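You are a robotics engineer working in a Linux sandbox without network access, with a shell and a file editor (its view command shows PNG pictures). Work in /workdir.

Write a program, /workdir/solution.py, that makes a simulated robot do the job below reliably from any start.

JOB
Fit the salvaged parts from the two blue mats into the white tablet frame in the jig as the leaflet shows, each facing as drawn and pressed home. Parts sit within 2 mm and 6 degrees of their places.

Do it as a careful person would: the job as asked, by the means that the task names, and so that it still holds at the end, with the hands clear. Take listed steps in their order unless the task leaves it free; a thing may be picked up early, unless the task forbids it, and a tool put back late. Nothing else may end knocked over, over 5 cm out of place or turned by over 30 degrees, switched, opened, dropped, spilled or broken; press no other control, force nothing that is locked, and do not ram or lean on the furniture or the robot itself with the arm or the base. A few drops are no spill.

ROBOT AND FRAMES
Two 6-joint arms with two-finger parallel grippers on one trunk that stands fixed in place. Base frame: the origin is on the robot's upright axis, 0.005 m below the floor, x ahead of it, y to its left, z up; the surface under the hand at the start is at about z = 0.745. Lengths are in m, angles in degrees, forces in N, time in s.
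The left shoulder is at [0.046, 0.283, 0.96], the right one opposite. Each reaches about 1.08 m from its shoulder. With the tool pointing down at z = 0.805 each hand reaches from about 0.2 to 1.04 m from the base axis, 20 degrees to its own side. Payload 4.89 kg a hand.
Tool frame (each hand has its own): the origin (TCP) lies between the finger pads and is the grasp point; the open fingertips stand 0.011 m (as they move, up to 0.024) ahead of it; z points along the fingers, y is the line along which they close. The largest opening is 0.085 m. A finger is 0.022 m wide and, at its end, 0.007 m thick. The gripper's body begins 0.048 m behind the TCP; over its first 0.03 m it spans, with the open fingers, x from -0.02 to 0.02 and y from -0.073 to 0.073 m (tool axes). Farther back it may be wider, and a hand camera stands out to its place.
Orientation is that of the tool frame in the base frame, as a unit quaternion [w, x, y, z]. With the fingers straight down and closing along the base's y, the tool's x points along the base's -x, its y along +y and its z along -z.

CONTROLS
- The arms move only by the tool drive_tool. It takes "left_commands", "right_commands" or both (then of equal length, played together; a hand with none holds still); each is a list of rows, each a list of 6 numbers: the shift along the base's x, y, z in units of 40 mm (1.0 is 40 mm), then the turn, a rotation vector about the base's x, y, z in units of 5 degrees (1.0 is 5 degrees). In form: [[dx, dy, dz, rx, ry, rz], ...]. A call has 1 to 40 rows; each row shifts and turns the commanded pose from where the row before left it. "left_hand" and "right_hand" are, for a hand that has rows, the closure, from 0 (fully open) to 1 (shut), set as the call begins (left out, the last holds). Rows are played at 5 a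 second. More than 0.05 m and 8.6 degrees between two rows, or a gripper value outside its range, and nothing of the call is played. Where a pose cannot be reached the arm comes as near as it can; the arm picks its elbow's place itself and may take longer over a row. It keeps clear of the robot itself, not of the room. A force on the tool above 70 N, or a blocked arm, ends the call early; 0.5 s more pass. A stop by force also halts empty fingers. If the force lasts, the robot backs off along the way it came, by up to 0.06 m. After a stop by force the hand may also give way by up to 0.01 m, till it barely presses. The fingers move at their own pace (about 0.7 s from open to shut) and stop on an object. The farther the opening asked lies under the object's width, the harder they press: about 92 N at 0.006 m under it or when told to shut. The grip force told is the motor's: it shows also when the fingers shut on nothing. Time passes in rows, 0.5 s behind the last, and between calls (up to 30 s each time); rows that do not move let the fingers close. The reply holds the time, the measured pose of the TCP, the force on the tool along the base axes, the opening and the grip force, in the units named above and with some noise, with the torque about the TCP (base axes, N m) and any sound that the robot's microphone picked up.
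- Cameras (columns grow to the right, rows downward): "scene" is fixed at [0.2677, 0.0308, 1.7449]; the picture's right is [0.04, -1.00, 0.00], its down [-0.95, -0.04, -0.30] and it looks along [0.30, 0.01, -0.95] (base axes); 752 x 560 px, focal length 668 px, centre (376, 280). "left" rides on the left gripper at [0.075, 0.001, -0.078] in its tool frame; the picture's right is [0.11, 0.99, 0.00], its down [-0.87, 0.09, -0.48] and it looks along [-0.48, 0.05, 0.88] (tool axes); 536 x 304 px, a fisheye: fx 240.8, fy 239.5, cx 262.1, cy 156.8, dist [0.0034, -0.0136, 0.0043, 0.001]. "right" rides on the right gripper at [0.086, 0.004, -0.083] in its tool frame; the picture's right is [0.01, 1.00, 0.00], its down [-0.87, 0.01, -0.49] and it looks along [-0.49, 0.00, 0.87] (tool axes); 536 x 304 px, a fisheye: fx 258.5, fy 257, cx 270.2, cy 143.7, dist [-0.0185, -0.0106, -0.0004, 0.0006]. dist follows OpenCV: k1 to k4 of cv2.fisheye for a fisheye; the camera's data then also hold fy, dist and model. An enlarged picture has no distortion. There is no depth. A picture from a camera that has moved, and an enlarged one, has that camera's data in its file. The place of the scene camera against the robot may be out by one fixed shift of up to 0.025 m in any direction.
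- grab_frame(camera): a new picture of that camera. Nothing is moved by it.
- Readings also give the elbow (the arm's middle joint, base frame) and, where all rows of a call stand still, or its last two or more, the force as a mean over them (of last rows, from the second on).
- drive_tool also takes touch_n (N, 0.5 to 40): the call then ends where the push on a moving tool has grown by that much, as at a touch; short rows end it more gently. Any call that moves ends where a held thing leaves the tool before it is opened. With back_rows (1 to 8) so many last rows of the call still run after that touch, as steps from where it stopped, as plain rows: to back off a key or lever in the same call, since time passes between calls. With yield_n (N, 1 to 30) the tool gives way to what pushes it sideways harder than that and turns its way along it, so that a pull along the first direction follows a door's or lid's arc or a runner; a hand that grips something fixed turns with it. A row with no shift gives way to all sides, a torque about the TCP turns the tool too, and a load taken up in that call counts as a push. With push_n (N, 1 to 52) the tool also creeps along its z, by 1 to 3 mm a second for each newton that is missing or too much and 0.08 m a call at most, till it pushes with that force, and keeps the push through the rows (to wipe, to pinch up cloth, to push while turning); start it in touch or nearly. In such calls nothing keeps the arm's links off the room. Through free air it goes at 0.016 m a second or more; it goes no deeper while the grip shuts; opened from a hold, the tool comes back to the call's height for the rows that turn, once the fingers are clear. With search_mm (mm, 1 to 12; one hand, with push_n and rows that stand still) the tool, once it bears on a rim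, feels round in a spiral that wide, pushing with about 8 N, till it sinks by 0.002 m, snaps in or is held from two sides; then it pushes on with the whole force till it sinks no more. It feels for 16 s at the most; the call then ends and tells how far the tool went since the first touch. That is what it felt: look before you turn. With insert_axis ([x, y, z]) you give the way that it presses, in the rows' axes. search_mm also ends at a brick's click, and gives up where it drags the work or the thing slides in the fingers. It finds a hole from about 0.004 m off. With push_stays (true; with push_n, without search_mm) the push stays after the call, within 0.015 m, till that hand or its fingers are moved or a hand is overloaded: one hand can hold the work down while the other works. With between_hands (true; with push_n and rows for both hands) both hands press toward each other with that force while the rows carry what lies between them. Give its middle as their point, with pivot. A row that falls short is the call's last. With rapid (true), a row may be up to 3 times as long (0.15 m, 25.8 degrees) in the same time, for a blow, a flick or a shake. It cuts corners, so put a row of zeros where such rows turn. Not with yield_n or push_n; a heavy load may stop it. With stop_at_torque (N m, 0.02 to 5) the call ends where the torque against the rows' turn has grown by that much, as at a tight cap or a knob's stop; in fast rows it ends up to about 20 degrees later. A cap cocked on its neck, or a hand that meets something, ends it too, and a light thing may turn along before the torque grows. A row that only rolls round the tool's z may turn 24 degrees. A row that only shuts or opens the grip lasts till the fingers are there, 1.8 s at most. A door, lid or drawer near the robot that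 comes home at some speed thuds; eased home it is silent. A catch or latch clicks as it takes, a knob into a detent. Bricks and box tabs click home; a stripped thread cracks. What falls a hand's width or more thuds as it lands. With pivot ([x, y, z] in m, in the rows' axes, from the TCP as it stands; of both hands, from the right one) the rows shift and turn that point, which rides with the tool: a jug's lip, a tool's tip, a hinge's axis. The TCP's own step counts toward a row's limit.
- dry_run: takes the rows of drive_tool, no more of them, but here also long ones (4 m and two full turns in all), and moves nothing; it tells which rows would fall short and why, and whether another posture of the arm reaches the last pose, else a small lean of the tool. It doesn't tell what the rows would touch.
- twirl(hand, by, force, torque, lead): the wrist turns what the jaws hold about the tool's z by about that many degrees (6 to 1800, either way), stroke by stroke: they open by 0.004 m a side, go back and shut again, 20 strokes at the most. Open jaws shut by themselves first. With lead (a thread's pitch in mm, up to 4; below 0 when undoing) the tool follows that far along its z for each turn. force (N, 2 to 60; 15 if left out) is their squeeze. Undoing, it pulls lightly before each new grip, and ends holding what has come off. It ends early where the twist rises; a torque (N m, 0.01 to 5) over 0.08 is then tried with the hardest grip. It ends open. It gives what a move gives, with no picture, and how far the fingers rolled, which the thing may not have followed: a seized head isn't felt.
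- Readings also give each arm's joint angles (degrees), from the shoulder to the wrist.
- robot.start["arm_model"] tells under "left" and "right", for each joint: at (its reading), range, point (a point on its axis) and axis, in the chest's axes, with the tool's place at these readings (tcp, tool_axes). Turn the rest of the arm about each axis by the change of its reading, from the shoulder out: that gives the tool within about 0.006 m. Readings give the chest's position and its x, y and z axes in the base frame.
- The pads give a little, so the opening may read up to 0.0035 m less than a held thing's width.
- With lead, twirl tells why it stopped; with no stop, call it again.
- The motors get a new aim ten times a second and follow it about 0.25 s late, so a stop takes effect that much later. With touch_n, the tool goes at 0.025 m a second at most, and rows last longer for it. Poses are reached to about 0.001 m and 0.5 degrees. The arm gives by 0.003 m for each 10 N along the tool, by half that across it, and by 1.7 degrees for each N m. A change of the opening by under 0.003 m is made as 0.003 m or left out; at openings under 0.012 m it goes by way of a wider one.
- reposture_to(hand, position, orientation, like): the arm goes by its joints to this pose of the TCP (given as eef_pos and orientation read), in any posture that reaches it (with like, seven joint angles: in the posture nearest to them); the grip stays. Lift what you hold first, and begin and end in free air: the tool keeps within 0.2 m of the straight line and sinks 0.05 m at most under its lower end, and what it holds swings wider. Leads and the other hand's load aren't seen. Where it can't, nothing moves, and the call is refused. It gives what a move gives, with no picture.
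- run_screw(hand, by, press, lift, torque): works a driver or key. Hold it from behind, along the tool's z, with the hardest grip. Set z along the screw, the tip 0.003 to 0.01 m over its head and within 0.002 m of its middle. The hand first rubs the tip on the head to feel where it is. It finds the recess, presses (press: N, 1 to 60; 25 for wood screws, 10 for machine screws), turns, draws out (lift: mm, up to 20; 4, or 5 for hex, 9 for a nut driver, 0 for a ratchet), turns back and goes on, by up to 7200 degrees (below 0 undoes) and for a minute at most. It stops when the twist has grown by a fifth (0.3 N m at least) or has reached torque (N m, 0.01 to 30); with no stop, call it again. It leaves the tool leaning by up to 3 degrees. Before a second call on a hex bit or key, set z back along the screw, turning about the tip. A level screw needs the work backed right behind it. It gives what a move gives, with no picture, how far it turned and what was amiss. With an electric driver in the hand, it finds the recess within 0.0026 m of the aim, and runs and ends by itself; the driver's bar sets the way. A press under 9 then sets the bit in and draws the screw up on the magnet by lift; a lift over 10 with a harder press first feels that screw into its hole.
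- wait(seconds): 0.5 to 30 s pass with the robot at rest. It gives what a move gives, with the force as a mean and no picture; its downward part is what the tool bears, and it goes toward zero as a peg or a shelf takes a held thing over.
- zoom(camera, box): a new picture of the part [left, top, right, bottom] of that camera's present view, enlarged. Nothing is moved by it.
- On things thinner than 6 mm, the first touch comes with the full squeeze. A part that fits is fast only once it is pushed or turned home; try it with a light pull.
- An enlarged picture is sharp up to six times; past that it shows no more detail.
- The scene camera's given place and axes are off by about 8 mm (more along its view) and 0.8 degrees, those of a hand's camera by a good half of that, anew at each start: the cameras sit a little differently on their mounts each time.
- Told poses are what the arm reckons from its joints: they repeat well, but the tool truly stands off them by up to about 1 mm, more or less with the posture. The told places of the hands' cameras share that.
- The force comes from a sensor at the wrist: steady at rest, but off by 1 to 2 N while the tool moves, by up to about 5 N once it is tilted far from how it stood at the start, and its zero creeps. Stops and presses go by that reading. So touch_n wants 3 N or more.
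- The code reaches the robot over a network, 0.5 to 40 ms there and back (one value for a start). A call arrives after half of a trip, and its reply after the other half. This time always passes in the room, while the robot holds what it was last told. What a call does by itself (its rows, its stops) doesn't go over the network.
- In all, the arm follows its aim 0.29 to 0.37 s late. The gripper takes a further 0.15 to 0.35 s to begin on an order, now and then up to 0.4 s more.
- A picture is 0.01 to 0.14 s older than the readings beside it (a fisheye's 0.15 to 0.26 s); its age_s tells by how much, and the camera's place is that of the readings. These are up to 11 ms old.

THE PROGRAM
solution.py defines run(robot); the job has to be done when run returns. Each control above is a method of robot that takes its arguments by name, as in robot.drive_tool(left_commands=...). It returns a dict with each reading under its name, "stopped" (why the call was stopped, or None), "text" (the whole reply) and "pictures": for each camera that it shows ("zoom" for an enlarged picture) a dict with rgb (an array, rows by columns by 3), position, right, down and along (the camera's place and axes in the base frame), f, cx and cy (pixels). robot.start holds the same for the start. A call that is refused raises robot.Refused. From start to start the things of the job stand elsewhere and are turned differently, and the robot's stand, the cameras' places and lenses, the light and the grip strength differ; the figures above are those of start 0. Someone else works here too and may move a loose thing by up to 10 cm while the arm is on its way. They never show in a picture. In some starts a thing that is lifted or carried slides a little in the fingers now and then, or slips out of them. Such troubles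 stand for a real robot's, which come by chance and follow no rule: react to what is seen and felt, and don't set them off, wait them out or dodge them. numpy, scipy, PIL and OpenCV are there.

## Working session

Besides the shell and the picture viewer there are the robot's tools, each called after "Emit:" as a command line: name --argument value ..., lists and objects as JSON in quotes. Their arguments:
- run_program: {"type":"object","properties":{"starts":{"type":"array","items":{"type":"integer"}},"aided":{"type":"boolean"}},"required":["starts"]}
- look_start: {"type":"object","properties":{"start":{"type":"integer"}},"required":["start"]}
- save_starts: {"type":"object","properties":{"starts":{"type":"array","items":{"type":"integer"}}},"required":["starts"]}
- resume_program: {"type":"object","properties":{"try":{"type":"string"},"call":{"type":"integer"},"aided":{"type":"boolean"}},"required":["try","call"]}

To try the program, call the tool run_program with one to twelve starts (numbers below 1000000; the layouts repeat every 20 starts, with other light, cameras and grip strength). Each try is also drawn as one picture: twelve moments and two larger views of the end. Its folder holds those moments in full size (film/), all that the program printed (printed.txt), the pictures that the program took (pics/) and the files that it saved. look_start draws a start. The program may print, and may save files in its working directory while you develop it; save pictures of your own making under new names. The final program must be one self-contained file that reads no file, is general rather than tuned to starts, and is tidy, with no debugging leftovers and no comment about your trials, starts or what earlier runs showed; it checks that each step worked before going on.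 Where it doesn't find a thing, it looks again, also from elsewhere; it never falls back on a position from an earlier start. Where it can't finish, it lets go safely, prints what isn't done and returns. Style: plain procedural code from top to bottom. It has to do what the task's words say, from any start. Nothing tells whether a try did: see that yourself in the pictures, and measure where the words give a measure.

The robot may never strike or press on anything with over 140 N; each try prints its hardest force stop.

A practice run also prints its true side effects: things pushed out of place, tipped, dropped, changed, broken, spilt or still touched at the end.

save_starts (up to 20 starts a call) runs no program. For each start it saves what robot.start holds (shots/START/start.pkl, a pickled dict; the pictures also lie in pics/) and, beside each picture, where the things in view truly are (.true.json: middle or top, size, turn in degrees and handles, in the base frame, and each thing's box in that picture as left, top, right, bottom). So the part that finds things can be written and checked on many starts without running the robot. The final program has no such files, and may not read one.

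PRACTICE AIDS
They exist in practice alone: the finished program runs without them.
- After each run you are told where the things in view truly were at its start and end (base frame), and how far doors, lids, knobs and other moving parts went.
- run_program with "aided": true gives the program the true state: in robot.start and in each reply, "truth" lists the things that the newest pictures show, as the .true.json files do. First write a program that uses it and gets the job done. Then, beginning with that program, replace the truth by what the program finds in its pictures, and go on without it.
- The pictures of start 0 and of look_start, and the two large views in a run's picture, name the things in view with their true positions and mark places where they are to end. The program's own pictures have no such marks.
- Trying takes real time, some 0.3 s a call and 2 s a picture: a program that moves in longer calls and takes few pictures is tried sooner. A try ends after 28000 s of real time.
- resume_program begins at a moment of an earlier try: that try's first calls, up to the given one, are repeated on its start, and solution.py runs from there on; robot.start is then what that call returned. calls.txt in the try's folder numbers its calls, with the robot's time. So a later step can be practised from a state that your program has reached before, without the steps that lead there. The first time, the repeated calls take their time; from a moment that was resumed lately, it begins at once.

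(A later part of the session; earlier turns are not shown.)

```bash
cd /workdir/dev; cat s5_task.py
```

```text
# ---------------------------------------------------------------- choosing a grip

def bay_of(job):
    """A free place on the frame's floor, turned so that the nearer hand can lean far across it to its own side."""
    place = carry(job.frame, (0, 15, 0))
    hand = min(job.hands, key=lambda hand: length(place[:2] - hand.axis))
    side = np.sign(hand.axis[1])
    return pose_of(place, wrist_turn(hand, pose_of(place + (0, 250 * side, 0)))[0] + 90 + 90 * side)


def topples(part):
    return part.model.size.min() < part.model.height


def width_in(part, grip):
    return np.abs(grip[:2, 1]) @ part.model.size


def foot_of(part):
    """The height of the part's lowest corner."""
    return around(part.model, part.pose)[:, 2].min()


def tops_of(things):
    return [carry(pose, model.spots * (1.08, 1.08, 1)) for model, pose in things]


def ridges(job):
    """Points on what stands out of the frame: its rim, the seats' corners and the fitted parts."""
    points = [carry(job.frame, border_of((0, 0, *(job.model.size - 4), 0, 4.4), 3)[0])]
    for part in job.parts:
        top = raised(seat_of(job, part), 2 if part.seat[2, 3] < 1 else 0.6)
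        points += [around(part.faces[TOP], top, margins) for margins in ((1, 1), (1, -3), (-3, 1))]
    return np.vstack(points + tops_of(fitted_parts(job)))


def obstacles(job, part):
    """Points on the ground round the part, the frame, the jig, the mats' edges, the stands and the other parts."""
    ground = ground_grid((*part.pose[:2, 3], foot_of(part)), 75, 3).reshape(-1, 3)
    borders = [(job.frame, job.model.size + more, -3) for more in (JIG, 2 * JIG)]
    borders += [(mat, 2 * half, part.home[2, 3] - STAND - mat[2, 3]) for mat, half in job.mats]
    edges = [carry(pose, border_of((0, 0, *size, 0, height), 3)[0]) for pose, size, height in borders]
    stands = [carry(other.home, other.faces[TOP].spots[::5] * (0.85, 0.85, 0)) for other in job.parts]
    return np.vstack([ground, ridges(job), *edges, *stands, *tops_of(other_parts(job, part))])


def held_off(points, tips, width):
    """How far short of this pose of their tips the points would stop the open fingers."""
    x, y, z = carry(inverse(tips), points).T
    return z[(np.abs(x) < 12.5) & (np.abs(np.abs(y) - width / 2 - 6) < 6.5)].max(initial=0)


def leaning(grip, lean):
    """The grip leant over, with the fingertips' lower corner where their middle was."""
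    return grip @ pose_of(pitch=lean) @ pose_of((11 if lean < 0 else -11, 0, 0))


def bite_of(part, grip):
    """How far the pads reach down the part's sides, where it is widest; 0 if they hardly meet it."""
    model, width = part.model, width_in(part, grip)
    x, y, z = carry(inverse(grip), model.points[model.drops >= 0] * (1, 1, 0) + (0, 0, model.height)).T
    met = z[(np.abs(x) < 11) & (y > width / 2 - 0.3) & (z > 0)]
    return min(met.max(), model.height) if len(met) * model.spacing > 2 and width < WIDEST - 15 else 0


def spare_grips(part):
    """Grips for a part that lies close to other things, each with its cost."""
    grips = []
    for turn in range(0, 360, 90):
        half = width_in(part, pose_of(yaw=turn + 90)) / 2
        for along in np.linspace(-half - 7, half + 7, 15):
            grip = pose_of(yaw=turn) @ pose_of((along, 0, 0))
            overhang = max(abs(along) - half - 2, 0) / 2
            grips += [(grip, 2 + abs(along) / 5 + overhang), (leaning(grip, 25), 4 + abs(along - 2) / 5)]
    return grips


def reach_cost(job, hand, poses):
    """Prefer a short reach and an upright hand, clear of the leaflet and with the camera on the near side."""
    reach = max(stretch(hand, nudged(tips, (0, 0, 50))) for tips in poses)
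    cost = reach / 100 + 1000 * (reach > REACH)
    for tips in poses:
        _, pitch, roll = angles_of(tips)
        x, y, z = (carry(tips, [(-70, 0, 105), (0, 0, 230)]) - job.frame[:3, 3]).T
        cost += np.max((x + 40 - LEAFLET - z / 3) * (np.abs(y) < 280), initial=0) / 5
        cost += 2 * max(0, -tips[0, 0]) + abs(roll) / 8 + abs(pitch) / 25
        cost += 1000 * (abs(wrist_turn(hand, tips)[1]) > 168 or abs(roll) > 30 or not -32 < pitch < 50)
    return cost


def choose_grip(job, part, first_try):
    """The hand, the fingertips' pose on the part, and whether that takes it to its seat or only to the bay.

    Returns None if no grip has a fair chance.
    """
    points, options = obstacles(job, part), []
    free = first_try and held_off(ridges(job), part.pose @ part.grip, width_in(part, part.grip)) < 1
    grips = [(nudged(part.grip, (0, 0, 0, flip)), 0) for flip in (0, 180)] + ([] if free else spare_grips(part))
    targets = [(True, seat_of(job, part), 0)] if part.face == TOP else []
    targets.append((False, bay_of(job), 100 if first_try or len(part.faces) == 1 or lies_in_bay(job, part) else 5))
    for same, (grip, cost) in itertools.product(range(0, 360, period_of(part)), grips):
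        pose, width, bite = nudged(part.pose, (0, 0, 0, same)), width_in(part, grip), bite_of(part, grip)
        start = pose @ grip
        high = 0 if free else held_off(points, start, width)
        if bite - high < 0.5:
            continue
        risk = 6 * max(min(3.5, part.model.height) + high - bite, 0) + high
        for miss in part.misses:
            risk += abs(miss[:3, 1] @ start[:3, 1]) * 100 / (10 + length((miss - start)[:2, 3]))
        for hand, (to_seat, target, detour) in itertools.product(job.hands, targets):
            drop = max(held_off(points, target @ grip, width) - high, 0) if cost else 0
            total = cost + risk + detour + 3 * drop + reach_cost(job, hand, [start, target @ grip])
            options.append((-total, hand, pose, grip, to_seat))
    if not options or best_of(options)[0] < -1000:
        return None
    total, hand, part.pose, grip, to_seat = best_of(options)
    note("=====", part.name, hand.name, "face", part.face, "seat" if to_seat else "bay", -total, grip)  #DEV
    return use_hand(job, hand), grip, to_seat


def period_of(part):
    """The turn after which the part looks the same as it lies."""
    return {TOP: part.period, SIDE: 180, BACK: min(part.period, 180)}[part.face]


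# ---------------------------------------------------------------- fitting the parts

# The leaflet's steps: the part, its seat in the frame's drawing, the turn after which it looks the same,
# the grip (place along its x, turn of the hand, depth under its top) and whether it snaps in.
STEPS = [
    ("charging board", (82, -57, 0.7), 360, (0, 90, 3.6), True),
    ("main board", (-13, -57, 0.55), 360, (-52, 0, 4.2), True),
    ("square shield can", (-13, -57, 3.2), 90, (0, 0, 3.5), True),
    ("long shield can", (-51, -57, 3.2), 180, (0, 90, 3.5), True),
    ("flex link", (54, -57, 3.35), 180, (0, 90, 4.6), True),
    ("headphone jack", (-103, -61, 0), 360, (0, 0, 3.7), True),
    ("side key", (-120.55, 44.45, 0), 180, (0, 90, 3.7), True),
    ("camera module", (-99, 66, 0), 90, (0, 0, 4.2), True),
    ("aerial block", (-93, 30, 0), 180, (0, 0, 3.6), True),
    ("buzzer motor", (104, 38, 0), 90, (0, 0, 4.2), True),
    ("narrow board", (96, 68, 0.55), 360, (0, 90, 3.5), True),
    ("speaker", (-102, -16, 0), 180, (0, 0, 3.9), False),
    ("speaker", (104, -8, 0), 180, (0, 0, 3.9), False),
    ("battery", (-41, 20, 0), 360, (0, 90, 3.7), False),
    ("battery", (41, 20, 0), 360, (0, 90, 3.7), False),
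]
LOWEST_LEAN = 66  # leant farther, the gripper's body would meet the frame's rim
GIVE = np.array([0.37, 0.37, 0.43])  # how far the arm gives way, in mm for each newton


def see_frame(job, hand, part, pose):
    """Measure the frame while the part at this pose hides some of it."""
    if not track_frame(job, hand, [(part.model, pose)]):
        raise RuntimeError("the frame is not to be seen")


def see_part(hand, part, guess, radius, turn):
    """A close view of the part, how well it shows and where; of its like-looking turns that nearest to the guess."""
    view = look(hand, around(part.model, guess, radius + 6), 600)
    quality, pose = recognise(view, part.model, guess, radius, turn, (0, -4, 4))
    note("  see", quality, inverse(guess) @ pose)  #DEV
    keep("see " + part.name, views=[view], pose=pose, guess=guess, scale=_D.scale, face=part.face)  #DEV
    turned = angles_of(inverse(guess) @ pose)[0]
    return view, quality, nudged(pose, (0, 0, 0, wrapped(turned, period_of(part)) - turned))


def touch_top(hand, part, yaw, above=8):
    """Set the shut fingertips on the middle of the part; returns how much higher it is than it looked."""
    top = carry(part.pose, (0, 0, part.model.height))
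    move(hand, pose_of(top + (0, 0, tip_reach(0) + above), yaw), 0)
    drive(hand, [STILL], 0)
    lower(hand, above + 6)
    return fingertips(hand)[2] - top[2]


def measure_part(hand, part, grip, radius):
    """Find just where the level part lies, from above and from the side."""
    guess, yaw = level(part.pose), angles_of(part.pose @ grip)[0]
    point_camera(hand, guess[:3, 3], 175, yaw, 20)
    above, quality, pose = see_part(hand, part, guess, radius, 180 if part.face == TOP else 10)
    if quality < LIKELY or length(turn_between(guess, pose)) > 20:
        raise RuntimeError("the %s is not where it was" % part.name)
    move(hand, pose_of(pose[:3, 3] + (0, 0, 36 + part.model.height), yaw))
    aside, quality, second = see_part(hand, part, level(pose), 7, 4)
    if quality > LIKELY and part.face != SIDE:
        pose = triangulate([above, aside], [pose, second], part.model)
    part.pose = level(pose)
    note("seen", part.pose, "moved", inverse(guess) @ part.pose)  #DEV


def close_on(hand, width):
    """Shut the fingers on a thing of that width, gently if that is firm enough; tells whether they have it."""
    drive(hand, [STILL], width - (3 if width > 12 else 1.7))
    if read(hand, "grasp_force") < 8:
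        drive(hand, [STILL], width - 7)
    return holds(hand) and abs(opening_of(hand) - width) < 2.3


def pick_up(job, hand, part, grip, higher=0):
    """Grip the part, which felt so much higher than it looked, and lift it; returns its pose in the hand."""
    width = width_in(part, grip)
    off_stand = length((part.pose - part.home)[:3, 3] / (15, 15, 4)) > 1
    to_ground = abs(angles_of(grip)[1]) > 1 or part.face == SIDE or off_stand and part.model.height < 4.3
    height = -4 if to_ground else higher + part.model.height - part.depth
    ridge = held_off(ridges(job), part.pose @ grip, width)
    if ridge > 0:
        height = max(height, ridge + 0.2)
    height -= 0.8 * len(part.misses)
    goal = nudged(part.pose, (0, 0, height)) @ nudged(grip, (0, 0, tip_reach(width)))
    clear = job.frame[2, 3] + 16 - foot_of(part)
    above = raised(goal, max(clear - 4, 18, part.model.height + 8) - height)
    part.misses.append(part.pose @ grip)
    move(hand, above, width + 7)
    drive(hand, [STILL], width + 7)
    if length((hand_pose(hand) - above)[:3, 3]) > 4 or length(turn_between(hand_pose(hand), above)) > 4:
        raise RuntimeError("the %s arm does not reach the %s that way" % (hand.name, part.name))
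    free = load_on(hand)
    if lower(hand, hand_pose(hand)[2, 3] - goal[2, 3]):
        drive(hand, [row((0, 0, -2)), STILL])
    held = inverse(grip)
    held[:3, 3] = carry(inverse(hand_pose(hand)), raised(part.pose, higher / 2)[:3, 3]) * (1, 0, 1)
    caught = close_on(hand, width) and not hand.heard.snap
    note("grip", opening_of(hand) - width, read(hand, "grasp_force"), "depth", higher + part.model.height - carry(inverse(part.pose), fingertips(hand))[2], read(hand, "force"), held)  #DEV
    if caught:
        drive(hand, [row((0, 0, 2))] * 5 + [STILL] * 3)
        note("load", load_on(hand) - free)  #DEV
    if not caught or not holds(hand):
        raise RuntimeError("the fingers did not get the %s" % part.name)
    if (load_on(hand) - free)[2] < -1.8 or length(load_on(hand) - free) > 3.5:
        raise RuntimeError("the %s does not come free" % part.name)
    part.misses, part.sightings, part.lost = [], [], True
    rise(hand, max(clear - 2, 6))
    return held


def slide_clear(job, part):
    """Drag a part that is hard to grip towards open ground, with the shut fingertips."""
    points = obstacles(job, part)
    points = points[points[:, 2] > min(foot_of(part) + 1.5, job.frame[2, 3] + 3)]
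    steps = [carry(pose_of(yaw=yaw), (22, 0, 0)) for yaw in range(0, 360, 20)]
    rooms = [sum(outside_by((0, 0, *part.model.size, 0), carry(inverse(part.pose), points - share * step)).min()
                 for share in (0.3, 1)) for step in steps]
    step = steps[np.argmax(rooms)]
    note("=====", part.name, "slide", np.rint(step))  #DEV
    hand, part.misses = nearer_hand(job, part.pose[:3, 3]), []
    touch_top(hand, part, 0, 22)
    drive(hand, [STILL] * 2 + [row(step / 12)] * 12, push_n=4)
    rise(hand, 30)
    part.pose = pose_of(step / 2) @ part.pose


def hold_at(hand, part, held, pose, stride=10):
    """Carry the part to this pose."""
    mishap(hand, part, held, pose, stride)  #DEV
    move(hand, pose @ inverse(held), stride=stride)
    if not holds(hand):
        raise RuntimeError("the %s slipped out on the way" % part.name)


def put_in_bay(hand, part, held, pose):
    hold_at(hand, part, held, raised(pose, 26), 20)
    hold_at(hand, part, held, raised(pose, 16))
    lower(hand, 22)
    release(hand)
    part.pose, part.lost = pose_of(pose[:3, 3]), False


def lies_in_bay(job, part):
    offset = inverse(bay_of(job)) @ part.pose
    turned = wrapped(angles_of(offset)[0], period_of(part))
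    return length(offset[:2, 3]) < 28 and offset[2, 2] > 0.98 and abs(turned) < 50


def tip_over(job, part):
    """Give a part that lies in the bay a quarter turn: grip its ends with the hand laid low, and right the hand.

    The farther the part sticks out of the fingertips, the farther they can turn with its edge still on the floor.
    """
    bay, half = bay_of(job), part.model.size[1] / 2
    turned = angles_of(inverse(bay) @ part.pose)[0]
    part.pose = nudged(part.pose, (0, 0, 0, wrapped(turned, period_of(part)) - turned))
    sticks_out = 0.7 if part.face == SIDE else 2 * half - 2.5
    roll = LOWEST_LEAN + np.degrees(np.arcsin(min(sticks_out / 22, 0.57)))
    note("=====", part.name, "tip face", part.face)  #DEV
    hand, grip = nearer_hand(job, bay[:3, 3]), leaning(pose_of((0, half - sticks_out, 0), -90), LOWEST_LEAN)
    measure_part(hand, part, grip, 4)
    held = pick_up(job, hand, part, grip)
    part.doubted = False
    put_in_bay(hand, part, held, bay @ pose_of(roll=-roll) @ pose_of((0, -half, 0)))


def see_held(hand, part, held):
    """How the part sits in the fingers now."""
    guess = hand_pose(hand) @ held
    view = look(hand, around(part.model, guess, 12), 600)
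    freedom = (*np.abs(held[:2, :2].T) @ (2, 0.5), 0.1, 0.5, 0.3, 0.3)
    pose, share = fit_pose([view], part.model, guess, freedom)
    note("hover", share, inverse(guess) @ pose, "grip", read(hand, "grasp_force"))  #DEV
    keep("hover " + part.name, views=[view], pose=pose, guess=guess, scale=_D.scale, tool=hand_pose(hand))  #DEV
    if share < 0.5:
        quality, slid = recognise(view, part.model, guess, 8, 3)
        note("slid", quality, inverse(guess) @ slid)  #DEV
        pose = slid if quality > GOOD else guess
    return inverse(hand_pose(hand)) @ pose


def rub(hand, direction, force):
    """Shift what the hand bears on to and fro, so that it finds its way in."""
    step = direction * (1, 1, 0)
    drive(hand, [STILL] * 2 + [row(step)] * 3 + [row(-step)] * 6 + [row(step)] * 3, push_n=force)


def bear_down(hand, limit, room=np.inf, **options):
    """Push harder and harder, steering against any sideways force, till something snaps in or the limit is reached.

    Returns how far it has steered, and whether the hand has stayed within the room that it has to sink.
    """
    steered, lowest = np.zeros(3), hand_pose(hand)[2, 3] - room
    for force in (*range(8, limit, 6), limit, limit):
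        if hand.heard.snap or hand_pose(hand)[2, 3] < lowest:
            break
        aside = np.rint(read(hand, "force") * GIVE * (1, 1, 0))
        drive(hand, [row(aside)] + [STILL] * 3, push_n=force, insert_axis=[0, 0, -1], **options)
        steered += aside
    note("pressed", read(hand, "force"), hand.heard.snap, steered)  #DEV
    return steered, hand_pose(hand)[2, 3] >= lowest


def ease_off(hand, steered):
    drive(hand, [row((read(hand, "force") * GIVE * (0, 0, 1) - steered) / 5)] * 5)


def put_on_seat(job, hand, part, held):
    """Carry the part over its seat, line it up by sight, lower it and let go.

    A part that would topple is pressed in while it is held.
    """
    for height, stride in ((24, 24), (9, 10)):
        hold_at(hand, part, held, raised(seat_of(job, part), height), stride)
        see_frame(job, hand, part, hand_pose(hand) @ held)
    if not topples(part):
        held = see_held(hand, part, held)
    seat = seat_of(job, part)
    seat = mischief(part, seat)  #DEV
    hold_at(hand, part, held, raised(seat, 8))
    lower(hand, 9)
    part.pose, part.lost = seat, False
    note("landed", inverse(part.pose) @ hand_pose(hand) @ held, "tips", fingertips(hand)[2] - seat[2, 3], read(hand, "force"), hand.heard.snap)  #DEV
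    if topples(part) and not hand.heard.snap:
        rub(hand, seat[:3, 1], 4)
        steered, _ = bear_down(hand, 26, 3)
        ease_off(hand, steered)
    release(hand)


def on_its_seat(job, hand, part):
    """Look from above whether the part lies between its seat's corners."""
    for yaw, tilt in ((0, 20), (40, 8)):
        point_camera(hand, seat_of(job, part)[:3, 3], 175, yaw, tilt)
        see_frame(job, hand, part, seat_of(job, part))
        seat = raised(seat_of(job, part), 1)
        view, quality, pose = see_part(hand, part, seat, 10, 180)
        if quality > LIKELY:
            part.pose = along_sight(view, pose, (seat - pose)[2, 3])
            offset = inverse(seat) @ part.pose
            note("released", offset)  #DEV
            return np.abs(offset[:2, 3]).max() < 1.2 and abs(angles_of(offset)[0]) < 5
    return False


def lies_flat(job, hand, part):
    """Look from two sides whether all of the part's corners are down."""
    views, poses = [], []
    for yaw in (45, -45):
        point_camera(hand, seat_of(job, part)[:3, 3], 175, yaw, 0)
        see_frame(job, hand, part, seat_of(job, part))
        view, _, pose = see_part(hand, part, seat_of(job, part), 5, 8)
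        back = inverse(seat_of(job, part))
        view.camera, view.blockers = back @ view.camera, [(back @ box, *ends) for box, *ends in view.blockers]
        views.append(view)
        poses.append(back @ pose)
    offset = triangulate(views, poses, part.model)
    offset, share = fit_pose(views, part.model, offset, (2, 2, 2, 3, 5, 5), (1, 0.6, 0.4))
    note("flat", offset, around(part.model, offset)[:, 2], share)  #DEV
    return share > LIKELY and length(offset[:2, 3]) < 1.5 and around(part.model, offset)[:, 2].max() < 0.9


def counter_place(job, part):
    """The place on the frame's floor where a hand can hold it down against a push on the part."""
    return carry(job.frame, np.clip(-part.seat[:3, 3], (-48, -15, 0), (48, 25, 0)))


def hold_frame(hand, place):
    """Hold the frame down at this place, leaning away from the other hand; returns how far it has steered."""
    tips = leaning(pose_of(place, -75 * np.sign(hand.axis[1])), -20)
    for height in (60, 10):
        move(hand, raised(nudged(tips, (0, 0, tip_reach(0))), height), 0)
    if not lower(hand, 20):
        raise RuntimeError("the %s hand does not feel the frame" % hand.name)
    return bear_down(hand, 32, push_stays=True)[0]


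def press(hand, part, yaw, firmly, may_tip):
    """Press on the part with the shut fingertips; if firmly, rub it in first and push harder.

    Tells whether the frame stayed down; where it may tip, the push ends as soon as it does.
    """
    higher = touch_top(hand, part, yaw)
    note("top", higher + 1, hand.heard.snap)  #DEV
    if firmly and not hand.heard.snap:
        rub(hand, part.pose[:3, 0], 5)
        rub(hand, part.pose[:3, 1], 5)
    steered, steady = bear_down(hand, 26 if topples(part) else 52, higher + 3.3 if may_tip else np.inf)
    if firmly and part.snaps and steady and not hand.heard.snap:
        drive(hand, [row((0, 0, -1))] * 4 + [STILL] * 3)
    ease_off(hand, steered)
    rise(hand, 30, 12)
    return steady


def press_home(job, hand, part):
    """Press the part in; tells whether it snapped in or, if it has no catch, lies flat.

    The frame may overhang the jig. Once it has tipped, or a push has failed, the other hand holds it down
    if there is room for both.
    """
    apart = seat_of(job, part)[:3, 3] - counter_place(job, part)
    room_for_two = length(apart) > 125
    for again in (False, True):
        helper, firmly = None, again and not topples(part)
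        if room_for_two and (again or job.frame_tips):
            hand, helper = job.hands if apart[1] > 0 else job.hands[::-1]
        if not on_its_seat(job, use_hand(job, hand), part) or job.heard.snap:
            return job.heard.snap
        outward = -45 * np.sign(hand.axis[1])
        yaw = outward + wrapped(angles_of(part.pose)[0] + 90 * part.model.size.argmax() - outward, 180)
        if helper:
            move(hand, pose_of(part.pose[:3, 3] + (0, 0, 50), yaw), 0)
            steered = hold_frame(helper, counter_place(job, part))
            press(hand, part, yaw, firmly, False)
            ease_off(helper, steered)
            rise(helper, 50, 10)
            park(helper)
        elif not press(hand, part, yaw, firmly, room_for_two):
            job.frame_tips = True
            note("ERR TIPS")  #DEV
            continue
        if job.heard.snap or not part.snaps and lies_flat(job, hand, part):
            return True
    part.doubted = True
    return False


def take_step(job, part, first_try):
    """Fit the part, or else lay it so that it can be fitted next; tells whether it is home."""
    if part.face != TOP and lies_in_bay(job, part) and len(part.misses) < 2:
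        tip_over(job, part)
        return False
    choice = choose_grip(job, part, first_try) if len(part.misses) < 3 else None
    if choice is None:
        slide_clear(job, part)
        return False
    (hand, grip, to_seat), higher = choice, 0
    if first_try:
        measure_part(hand, part, grip, 14)
        if not topples(part):
            higher = touch_top(hand, part, angles_of(part.pose @ grip)[0])
            note("touched", higher)  #DEV
            rise(hand, 10)
    held = pick_up(job, hand, part, grip, higher)
    if not to_seat:
        put_in_bay(hand, part, held, bay_of(job))
        return False
    put_on_seat(job, hand, part, held)
    return press_home(job, hand, part)


def fit_part(job, part):
    """Bring the part to its seat and press it home; when a step goes wrong, find it again and go on from there."""
    before = overview(job, part)
    job.heard.snap = False
    for attempt in range(24):
        try:
            if attempt:
                hand = nearer_hand(job, job.frame[:3, 3])
                point_camera(hand, job.frame[:3, 3], 220, 0, 12)
                track_frame(job, hand)
                find(job, part, likely_places(job, part, before))
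            part.done = take_step(job, part, attempt == 0)
        except job.troubles as trouble:
            print("Trying again: %s." % trouble)
            note("ERR", trouble)  #DEV
            for hand in job.hands:
                let_go(hand)
            part.done = job.heard.snap
        if part.done:
            return
    raise RuntimeError("the %s could not be fitted" % part.name)


def take_stock(job):
    """Measure the cameras and the frame, then find the mats and the parts on them."""
    left, right = job.hands
    frame, scale = spot_frame(use_hand(job, left))
    frame, scale = calibrate(left, frame, scale)
    job.frame, second_scale = calibrate(use_hand(job, right), frame, scale)
    scale = (scale + second_scale) / 2
    _D.scale = job.scale = scale  #DEV
    _D.job = job  #DEV
    job.model, job.mats = build_model(DRAWINGS["frame"], scale), find_mats(job)
    for name, seat, period, (along, turn, depth), snaps in STEPS:
        faces = [build_model(drawing, scale, face != TOP) for face, drawing in enumerate(faces_of(name))]
        job.parts.append(SimpleNamespace(
            name=name, faces=faces, seat=pose_of(np.multiply(seat, scale)), period=period, snaps=snaps,
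            grip=pose_of((along * scale, 0, 0), turn), depth=depth, face=TOP, model=faces[TOP], pose=None, home=None,
            misses=[], sightings=[], lost=True, doubted=False, done=False))
    spot_parts(job)


def run(robot):
    heard = SimpleNamespace(snap=False)
    job = SimpleNamespace(hands=[new_hand(robot, name, heard) for name in ("left", "right")], heard=heard, parts=[],
                          frame_tips=False, troubles=(RuntimeError, robot.Refused))
    try:
        take_stock(job)
        for part in job.parts:
            fit_part(job, part)
        for part in job.parts:
            part.done = part.snaps or on_its_seat(job, nearer_hand(job, part.home[:3, 3]), part)
            if not part.done:
                fit_part(job, part)
        print("All %d parts are fitted." % len(job.parts))
    except Exception as trouble:
        left = [part.name for part in job.parts if not part.done] if job.parts else ["all parts"]
        print("Stopped: %s. Not fitted: %s." % (trouble, ", ".join(left) or "none"))
        note("STOP", traceback.format_exc())  #DEV
    for hand in job.hands:
        try:
            let_go(hand)
            park(hand)
        except job.troubles as trouble:
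            print("The %s hand is not clear: %s." % (hand.name, trouble))
```

```bash
cd /workdir/dev; cat s3_robot.py s4_survey.py
```

```text
# ---------------------------------------------------------------- the hands

UPRIGHT = np.diag([-1.0, 1.0, -1.0, 1.0])
STILL = [0.0] * 6
WIDEST = 85.1
TABLE = 745
REACH = 920  # from the shoulder to the wrist


def read(hand, what):
    return np.array(hand.reply[hand.name + "_" + what])


def opening_of(hand):
    return 1000 * float(read(hand, "gripper_width"))


def hand_pose(hand):
    """The TCP's pose in upright axes: z away from the fingertips, y along the closing, the camera at -x."""
    pose = pose_of(1000 * read(hand, "eef_pos"))
    pose[:3, :3] = Rotation.from_quat(np.roll(read(hand, "orientation"), -1)).as_matrix()
    return pose @ UPRIGHT


def fingertips(hand):
    return carry(hand_pose(hand), (0, 0, -tip_reach(opening_of(hand))))


def holds(hand):
    return opening_of(hand) > 1 and (read(hand, "grasp_force") > 4 or opening_of(hand) > hand.asked + 2)


def load_on(hand):
    return np.array(hand.reply.get(hand.name + "_mean force", read(hand, "force")))


def told_camera(picture):
    pose = pose_of(1000 * np.array(picture["position"]))
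    pose[:3, :3] = Rotation.from_matrix(np.c_[picture["right"], picture["down"], picture["along"]]).as_matrix()
    return pose


def new_hand(robot, name, heard):
    fisheye = robot.start["pictures"][name]
    axis = 1000 * np.array(robot.start["arm_model"][name]["point"][0][:2])
    hand = SimpleNamespace(robot=robot, name=name, reply=robot.start, fisheye=fisheye, axis=axis, fix=np.eye(4),
                           gain=130 / np.median(fisheye["rgb"]), asked=WIDEST, heard=heard)
    hand.mount = inverse(hand_pose(hand)) @ told_camera(fisheye)
    return hand


def wrist_turn(hand, pose):
    """The direction of the arm at this pose, and how far the hand is turned from it."""
    x, y = pose[:2, 3] - hand.axis
    bearing = np.degrees(np.arctan2(y, x) + np.sign(hand.axis[1]) * np.arcsin(min(133 / np.hypot(x, y), 1)))
    return bearing, wrapped(angles_of(pose)[0] - bearing)


def stretch(hand, pose):
    """How far the wrist is from the shoulder at this pose."""
    return length(carry(pose, (0, 0, 255)) - (*hand.axis, 960))


def row(shift=(0, 0, 0), turn=(0, 0, 0)):
    return [float(value) for value in (*np.divide(shift, 40), *np.divide(turn, 5))]


def drive(hand, rows, opening=None, **options):
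    if opening is not None:
        hand.asked = np.clip(opening, 0, WIDEST)
        options[hand.name + "_hand"] = float(1 - hand.asked / WIDEST)
    hand.reply = hand.robot.drive_tool(**{hand.name + "_commands": rows}, **options)
    sounds = " ".join(line for line in hand.reply["text"].splitlines() if line.startswith("heard"))
    if "snap" in sounds or "pop" in sounds:
        hand.heard.snap = sounds.rfind("snap") > sounds.rfind("pop")
    return hand.reply


def move(hand, goal, opening=None, stride=40):
    """Go straight to the pose, in the motors' whole steps, turning the way round that the wrist allows."""
    start = hand_pose(hand)
    end = pose_of(start[:3, 3] + np.rint((goal - start)[:3, 3]))
    turn = Rotation.from_rotvec(np.rint(2 * turn_between(start, goal)) / 2, degrees=True)
    end[:3, :3] = turn.as_matrix() @ start[:3, :3]
    a, b = (np.r_[pose[:3, 3], sum(wrist_turn(hand, pose)), angles_of(pose)[1:]] for pose in (start, end))
    yaw, pitch, roll = np.abs(b - a)[3:]
    count = int(max(length((b - a)[:3]) / stride, np.hypot(yaw + roll, pitch) / 8)) + 1
    way = [pose_of(values[:3], *values[3:]) for values in np.linspace(a, b, count + 1)]
    rows = [row((q - p)[:3, 3], turn_between(p, q)) for p, q in zip(way, way[1:])] + [STILL] * 2
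    for first in range(0, len(rows), 40):
        if drive(hand, rows[first:first + 40], opening)["stopped"]:
            raise RuntimeError("the %s arm was stopped: %s" % (hand.name, hand.reply["stopped"]))


def lower(hand, depth, force=4):
    """Go down slowly by that much at most; tells whether something was touched."""
    return bool(drive(hand, [row((0, 0, -1))] * max(round(depth), 1), touch_n=force)["stopped"])


def rise(hand, height, slowly=0):
    """Go up by the height, after creeping up by a few mm if something may follow the fingers."""
    count = int(height / 25) + 1
    drive(hand, [row((0, 0, 1))] * slowly + [row((0, 0, height / count))] * count)


def point_camera(hand, point, distance, yaw, tilt, opening=WIDEST):
    """Set the hand's camera that far from the point, looking at it; with less tilt if the arm is too short."""
    back = pose_of(-carry(hand.mount, (0, 0, distance)))
    goals = [pose_of(point, yaw, tilt - less) @ back for less in range(0, 28, 4)]
    move(hand, min(goals, key=lambda goal: max(stretch(hand, goal), REACH)), opening)


def park(hand):
    place = pose_of((400, 1.2 * hand.axis[1], TABLE + 200))
    if length((hand_pose(hand) - place)[:3, 3]) > 20:
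        move(hand, place)


def release(hand):
    """Open and rise. A light part may cling to a pad, so feel for it and set it down again."""
    for _ in range(4):
        drive(hand, [STILL], opening_of(hand) + 4)
        rise(hand, 24, 4)
        drive(hand, [STILL], opening_of(hand) - 8)
        if not holds(hand):
            return
        note("ERR clings")  #DEV
        lower(hand, 30)


def let_go(hand):
    """Put down whatever the hand holds, right where it is, and get clear of the work."""
    if holds(hand):
        lower(hand, 40) or lower(hand, 40)
        release(hand)
    if fingertips(hand)[2] < TABLE + 65:
        rise(hand, TABLE + 70 - fingertips(hand)[2])


def stitched(pictures):
    """One lens and image from enlarged pictures that were all taken from one place."""
    f = np.median([p["f"] for p in pictures])
    frames = np.array([(np.array([(0, 0), p["rgb"].shape[1::-1]]) - (p["cx"], p["cy"])) * f / p["f"] for p in pictures])
    low, high = frames[:, 0].min(axis=0), frames[:, 1].max(axis=0)
    image = np.full((*np.rint(high - low).astype(int)[::-1], 3), np.nan, np.float32)
    for picture, (x, y) in zip(pictures, frames[:, 0] - low):
        k = f / picture["f"]
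        tile = cv2.warpAffine(np.float32(picture["rgb"]), np.array([(k, 0, x + (k - 1) / 2), (0, k, y + (k - 1) / 2)]),
                              image.shape[1::-1], borderValue=(np.nan,) * 3)
        shared = (image > 20) & (tile > 20)
        exposure = np.median(image[shared] / tile[shared]) if shared.any() else 1
        image = np.where(np.isnan(image), exposure * tile, image)
    return {**pictures[0], "rgb": np.nan_to_num(image), "f": f, "fy": f, "cx": -low[0], "cy": -low[1]}


def look(hand, points=None, tile=300):
    """A view from the hand's camera: all of it, or round the points, enlarged in tiles of at most so many pixels."""
    tool = hand_pose(hand)
    if points is None:
        picture = hand.robot.grab_frame(camera=hand.name)["pictures"][hand.name]
    else:
        pixels = to_pixels(hand.fisheye, tool @ hand.mount @ hand.fix, points)
        size = np.array(hand.fisheye["rgb"].shape[1::-1])
        low = np.clip(pixels.min(axis=0), 0, size - 40)
        high = np.clip(pixels.max(axis=0), low + 40, size)
        counts = np.ceil((high - low) / tile).astype(int)
        overlap = 16
        step = (high - low - overlap) / counts
        boxes = [np.r_[low + step * at, low + step * at + step + overlap] for at in np.ndindex(*counts)]
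        picture = stitched([hand.robot.zoom(camera=hand.name, box=np.rint(box).astype(int).tolist())["pictures"]["zoom"]
                            for box in boxes])
    image = cv2.GaussianBlur((picture["rgb"] * hand.gain).astype(np.float32), (0, 0), 0.6)
    return SimpleNamespace(lens=picture, camera=told_camera(picture) @ hand.fix, image=image,
                           blockers=gripper_boxes(tool, opening_of(hand)))

# ---------------------------------------------------------------- finding the frame and the parts

JIG = 17  # how far the jig stands out round the frame
STAND = 8  # how high the parts' stands are over the mats
LEAFLET = 125  # the leaflet stands farther than this behind the frame's middle, leaning back


def spot_frame(hand):
    """Look over the table from high up till the frame shows; returns its rough pose and scale."""
    for x, y in ((600, 0), (560, 200), (560, -200), (430, 0)):
        guess = pose_of((x, y, TABLE + 12))
        point_camera(hand, guess[:3, 3], 450, 0, 12)
        view = look(hand)
        for scale in (1.0, 0.94, 1.06, 0.88, 1.12):
            model = build_model(DRAWINGS["frame"], scale)
            for pose in candidates(view, model, guess, 300, count=1):
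                nearer = look(hand, around(model, pose, 30))
                pose, share = fit_pose([nearer], model, pose, (9, 9, 30, 5, 0.3, 0.3), (6, 4, 2, 1.5))
                if share > 0.6:
                    eye = nearer.camera[:3, 3]
                    farther = (guess[2, 3] - eye[2]) / (pose[2, 3] - eye[2])
                    return pose_of(eye + farther * (pose[:3, 3] - eye), angles_of(pose)[0]), scale * farther
    raise RuntimeError("the frame is not to be seen")


def sight_frame(view, model, guess, radius, turn):
    """The frame's pose in this view, or None."""
    for height in (0, -8, 8, -16, 16):
        for pose in candidates(view, model, nudged(guess, (0, 0, height)), radius, turn):
            pose, share = fit_pose([view], model, pose, (9, 9, 15, 3, 2, 2), (6, 5, 3, 2, 1.2))
            if share > 0.6:
                return pose
    return None


def calibrate(hand, frame, scale):
    """From six views of the frame and a touch, find how the hand's camera sits, the frame's pose and its scale."""
    model, sightings, whites = build_model(DRAWINGS["frame"], scale), [], []
    for aside, distance, yaw, tilt in ((0, 320, 0, 0), (0, 220, -85, 0), (80, 220, 0, 0), (0, 220, 85, 0),
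                                       (-80, 220, 0, 0), (0, 170, 0, 20)):
        point_camera(hand, frame[:3, 3] + (0, aside, 0), distance, yaw, tilt)
        view = look(hand, around(model, frame, 15), 600)
        pose = sight_frame(view, model, frame, 30, 4)
        if pose is not None:
            index, seen, _ = measure_edges(view, model, pose, 1.0)
            sightings.append((told_camera(view.lens), index, carry(inverse(view.camera), seen)))
            white = carry(pose, model.spots[(model.colours == WHITE).all(axis=1)])
            whites.append(np.median(colours_at(view, white[None, in_sight(view, white)])[0], axis=0))
    if len(sightings) < 5:
        raise RuntimeError("the %s camera does not see the frame well" % hand.name)

    def errors(values, touches):
        pose, cameras = nudged(frame, values[6:12]), [nudged(told, values[:6]) for told, _, _ in sightings]
        return np.concatenate([edge_errors(model, pose, camera[:3, 3], index, carry(camera, seen), 1 + values[12])
                               for camera, (_, index, seen) in zip(cameras, sightings)]
                              + [np.full(300, carry(inverse(pose), tip)[2]) for tip in touches])

    values = least_squares(errors, np.zeros(13), x_scale="jac", loss="soft_l1", f_scale=0.3, args=([],)).x
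    move(hand, pose_of(nudged(frame, values[6:12])[:3, 3] + (0, 0, tip_reach(0) + 14)), 0)
    if not lower(hand, 28):
        raise RuntimeError("the %s hand does not feel the frame" % hand.name)
    tip = fingertips(hand)
    note("touch", carry(inverse(nudged(frame, values[6:12])), tip))  #DEV
    rise(hand, 60)
    values = least_squares(errors, values, x_scale="jac", loss="soft_l1", f_scale=0.3, args=([tip],)).x
    hand.fix, frame = nudged(np.eye(4), values[:6]), nudged(frame, values[6:12])
    hand.gain = hand.gain / np.median(whites, axis=0) * WHITE
    note("calibrate", hand.name, len(sightings), values[:6], 1000 * scale * (1 + values[12]), frame)  #DEV
    return frame, scale * (1 + values[12])


def fitted_parts(job):
    return [(part.model, seat_of(job, part)) for part in job.parts if part.done]


def track_frame(job, hand, covering=()):
    """Measure the frame anew, for it lies loose in the jig; if need be from farther off. Tells whether it was seen."""
    fitted, back = fitted_parts(job), hand_pose(hand)
    view = without(look(hand, around(job.model, job.frame, 5), 600), [*fitted, *covering])
    frame, share = fit_pose([view], job.model, job.frame, (3, 3, 1, 1, 0.4, 0.4), (4, 2, 1.2, 0.8))
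    note("frame", share, inverse(job.frame) @ frame)  #DEV
    if share < 0.7:
        point_camera(hand, job.frame[:3, 3], 280, angles_of(back)[0], 0, None)
        carried = [(model, hand_pose(hand) @ inverse(back) @ pose) for model, pose in covering if holds(hand)]
        view = without(look(hand, corners_of(pose_of(job.frame[:3, 3]), 230), 200), fitted + carried)
        keep("frame", views=[view], frame=job.frame, scale=job.scale)  #DEV
        frame = sight_frame(view, job.model, level(job.frame), 110, 30)
        note("frame again", frame)  #DEV
        move(hand, back)
    if frame is not None:
        job.frame = frame
    return frame is not None


def use_hand(job, hand):
    """Get the other hand out of this one's way."""
    for other in job.hands:
        if other is not hand:
            park(other)
    return hand


def nearer_hand(job, place):
    return use_hand(job, min(job.hands, key=lambda hand: length(place[:2] - hand.axis)))


def find_mats(job):
    """The two blue mats from left to right, each as its pose and half of its sides."""
    centre, cell = job.frame[:3, 3] - (0, 0, 10), 3
    grid = ground_grid(centre, 650, cell)
    mask = np.zeros(grid.shape[:2], bool)
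    for places in ([(10, -230, 0), (-20, 0, 0), (10, 230, 0)], [(-60, 350, 0), (-60, -350, 0)]):
        for place in centre + places:
            hand = nearer_hand(job, place)
            point_camera(hand, place, 470, 0, 12)
            view = look(hand)
            red, green, blue = colours_at(view, grid).transpose(2, 0, 1)
            near = in_sight(view, grid) & covers(pose_of(place), 360, grid)
            mask |= near & (blue > 1.3 * red) & (blue > green) & (blue > 40)
        solid = cv2.morphologyEx(mask.astype(np.uint8), cv2.MORPH_OPEN, np.ones((3, 3), np.uint8))
        outlines, _ = cv2.findContours(solid, cv2.RETR_EXTERNAL, cv2.CHAIN_APPROX_SIMPLE)
        boxes = [cv2.minAreaRect(cell * outline) for outline in outlines if cv2.contourArea(cell * outline) > 20000]
        mats = [(pose_of(grid[0, 0] + (*middle, 0), yaw), np.array(size) / 2) for middle, size, yaw in boxes]
        mats.sort(key=lambda mat: length(mat[0][:3, 3] - centre))
        note("mats", mats)  #DEV
        if len(mats) >= 2:
            return sorted(mats[:2], key=lambda mat: -mat[0][1, 3])
    raise RuntimeError("the two blue mats are not to be seen")


def is_plain(part):
    return len(DRAWINGS[part.name]) == 1


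def seat_of(job, part):
    return job.frame @ part.seat


def other_parts(job, part):
    """The models and poses of the other parts, as far as they are known."""
    return [(other.model, seat_of(job, other) if other.done else other.pose)
            for other in job.parts if other is not part and not other.lost]


def survey(job, area, half, yaw=0):
    """A sharp view of a rectangle."""
    hand = nearer_hand(job, area[:3, 3])
    point_camera(hand, area[:3, 3], 385, yaw, 12)
    return look(hand, corners_of(area, half), 130)


def spot_parts(job):
    """Give each part the place on the mats where it shows best; the richly marked ones choose first."""
    surveys, height = [(survey(job, mat, half), raised(mat, STAND), half - 10) for mat, half in job.mats], None
    keep("survey", views=[s[0] for s in surveys], middles=[s[1] for s in surveys], scale=job.scale)  #DEV
    for part in sorted(job.parts, key=lambda part: (is_plain(part), -part.model.size.prod())):
        others = other_parts(job, part)
        _, pose, view = best_of((*recognise(without(view, others, 8), part.model, area, half, part.period / 2), view)
                                for view, area, half in surveys)
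        quality, pose = recognise(view, part.model, level(pose), 8)
        note("spot", part.name, quality, pose)  #DEV
        if quality > GOOD and height is not None:
            part.pose = level(along_sight(view, pose, height - pose[2, 3]))
        else:
            quality, part.pose, _ = examine(job, part, pose[:3, 3], [TOP])
        part.home, part.lost = part.pose, quality <= GOOD
        if height is None and not part.lost:
            height = part.pose[2, 3]
    for part in job.parts:
        if part.lost:
            find(job, part, [])
            part.home = part.pose


def judge(part, face, views, pose):
    """What is added to a face's match, and which face is up.

    A can's top is dimpled; the key counts as top up till it fails to snap in.
    """
    if not is_plain(part) or face == SIDE:
        return {TOP: 0.2, SIDE: -0.05, BACK: 0}[face], face
    if part.name.endswith("can"):
        return 0, TOP if np.mean([dimple_contrast(view, part.faces[face], pose) for view in views]) > 6 else BACK
    return (0 if part.doubted == (face == BACK) else -1), face


def examine(job, part, place, faces, margin=8):
    """Look at the place from above and from two sides: how well the part shows there, its pose and its upper face."""
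    mat, size = job.mats[0][0], part.model.size.max()
    hand, radius, views = nearer_hand(job, place), margin + size / 3, []
    on_jig = covers(job.frame, job.model.size / 2 + JIG, place)
    guess = pose_of((*place[:2], job.frame[2, 3] if on_jig else mat[2, 3] + 3))
    for yaw, tilt in ((0, 20), (55, 0), (-55, 0)):
        point_camera(hand, guess[:3, 3], 185, yaw, tilt)
        views.append(without(look(hand, corners_of(guess, radius + size / 2 + 8), 600), other_parts(job, part)))
        if len(views) == 1:
            sightings = [recognise(views[0], part.faces[face], guess, radius, heights=(0, 5, -5)) for face in faces]
            if best_of(sightings)[0] < FAINT:
                note("  examine", "-", best_of(sightings)[0], place)  #DEV
                return 0.0, guess, TOP
    keep("examine " + part.name, views=views, place=guess[:3, 3], radius=radius, scale=job.scale, frame=job.frame, all=_D.truth)  #DEV
    table = SimpleNamespace(size=np.inf, body=-4)
    solids, matches = [(table, mat), (job.model, job.frame)] + other_parts(job, part), []
    for face, (_, sighting) in zip(faces, sightings):
        quality, pose = settle(views, part.faces[face], sighting, solids)
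        bonus, upper = judge(part, face, views, pose)
        note("  examine", face, quality, bonus, upper, pose)  #DEV
        matches.append((quality + bonus, pose, upper))
    return best_of(matches)


def find(job, part, places):
    """Examine the places, given as (place, margin, doubt), and if need be all the table, till the part shows.

    A match counts for less where the part has been reached for in vain.
    """
    best = 0.0, part.pose, TOP
    for source, enough in ((places, SURE), (far_places(job, part), GOOD)):
        for place, margin, doubt in source:
            quality, pose, face = examine(job, part, place, range(len(part.faces)), margin)
            vain = sum(length((pose - earlier)[:2, 3]) < 10 for earlier in part.sightings)
            best = best_of([best, (quality - doubt - 0.04 * min(vain, 6), pose, face)])
            if best[0] > enough:
                break
        if best[0] > LIKELY:
            break
    if best[0] < FAINT:
        raise LookupError("the %s is not to be seen" % part.name)
    _, part.pose, part.face = best
    part.model, part.lost = part.faces[part.face], False
    part.sightings.append(part.pose)


def by_leaflet(job, part, place):
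    return place[0] > max(job.frame[0, 3] + LEAFLET, part.home[0, 3] + 10)


def far_places(job, part):
    """Look over the mats, the frame and what lies round them for places where the part may be."""
    places = [corner for mat, half in job.mats for corner in corners_of(mat, half / 2)] + [job.frame[:3, 3]]
    places.sort(key=lambda place: length(place - part.pose[:3, 3]))
    rounds = [(0, TOP), (45, TOP)] + [(0, BACK), (0, SIDE)] * (len(part.faces) > 1)
    for (yaw, face), place in itertools.product(rounds, [part.pose[:3, 3], *places]):
        area = pose_of((*place[:2], job.frame[2, 3]))
        view = without(survey(job, area, 150, yaw), other_parts(job, part))
        quality, pose = recognise(view, part.faces[face], area, 150, heights=(-10, 0))
        note("search", part.name, place, quality, pose)  #DEV
        keep("search " + part.name, views=[view], middle=area, pose=pose, scale=job.scale)  #DEV
        if quality > (GOOD if face != TOP or by_leaflet(job, part, pose[:3, 3]) else FAINT):
            yield pose[:3, 3], 8, 0.2


def overview(job, part):
    """A view of the part's first place, the frame and what lies round them."""
    corners = np.vstack([corners_of(pose_of(part.home[:3, 3]), 130), around(job.model, job.frame, 40)])
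    middle = (corners.min(axis=0) + corners.max(axis=0)) / 2
    hand = nearer_hand(job, middle)
    point_camera(hand, middle + (70, 0, 0), 450, 0, 12)
    return look(hand, corners, 220)


def changed_places(job, part, before):
    """Where, apart from the part's first place, a new overview differs from the earlier one, and by how much."""
    after, size = overview(job, part), part.faces[TOP].size
    keep("change " + part.name, views=[before, after], frame=job.frame, home=part.home, scale=job.scale)  #DEV
    grid = ground_grid((part.home + job.frame)[:3, 3] / 2, 380, 1)
    old, new = colours_at(before, grid), colours_at(after, grid)
    seen = in_sight(before, grid) & in_sight(after, grid) & old.any(axis=2) & new.any(axis=2)
    seen = cv2.erode(np.uint8(seen & ~covers(part.home, size / 2, grid)), np.ones((11, 11))) > 0
    old, new = (cv2.GaussianBlur(np.log(image + 25), (0, 0), 0.7) for image in (old, new))
    new -= np.median((new - old)[seen], axis=0)
    bounds, change = np.array([cv2.erode(old, None), cv2.dilate(old, None)]), 1
    for shift in itertools.product(range(-6, 7, 2), repeat=2):
        excess = length(new - np.clip(new, *np.roll(bounds, shift, axis=(1, 2))), axis=2)
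        excess = np.tanh(np.maximum(excess / 0.15 - 0.3, 0)) * seen
        change = np.minimum(change, cv2.GaussianBlur(excess, (0, 0), size.mean() / 4))
    peaks = (change == cv2.dilate(change, np.ones((21, 21)))) & (change > 0.2)
    for value, place in sorted(zip(change[peaks], grid[peaks]), key=lambda p: -p[0])[:4]: note("  change", value, place)  #DEV
    ranked = sorted(zip(grid[peaks], change[peaks]), key=lambda peak: -peak[1])
    return [(place, amount) for place, amount in ranked if not by_leaflet(job, part, place)][:3]


def likely_places(job, part, before):
    """Where the part was left, where something has changed, and round its first place."""
    if not part.lost:
        yield part.pose[:3, 3], 14, 0
    for place, amount in changed_places(job, part, before):
        yield place, 8, max(0.6 - amount, 0) / 2
    yield part.home[:3, 3], 35, 0.1
```

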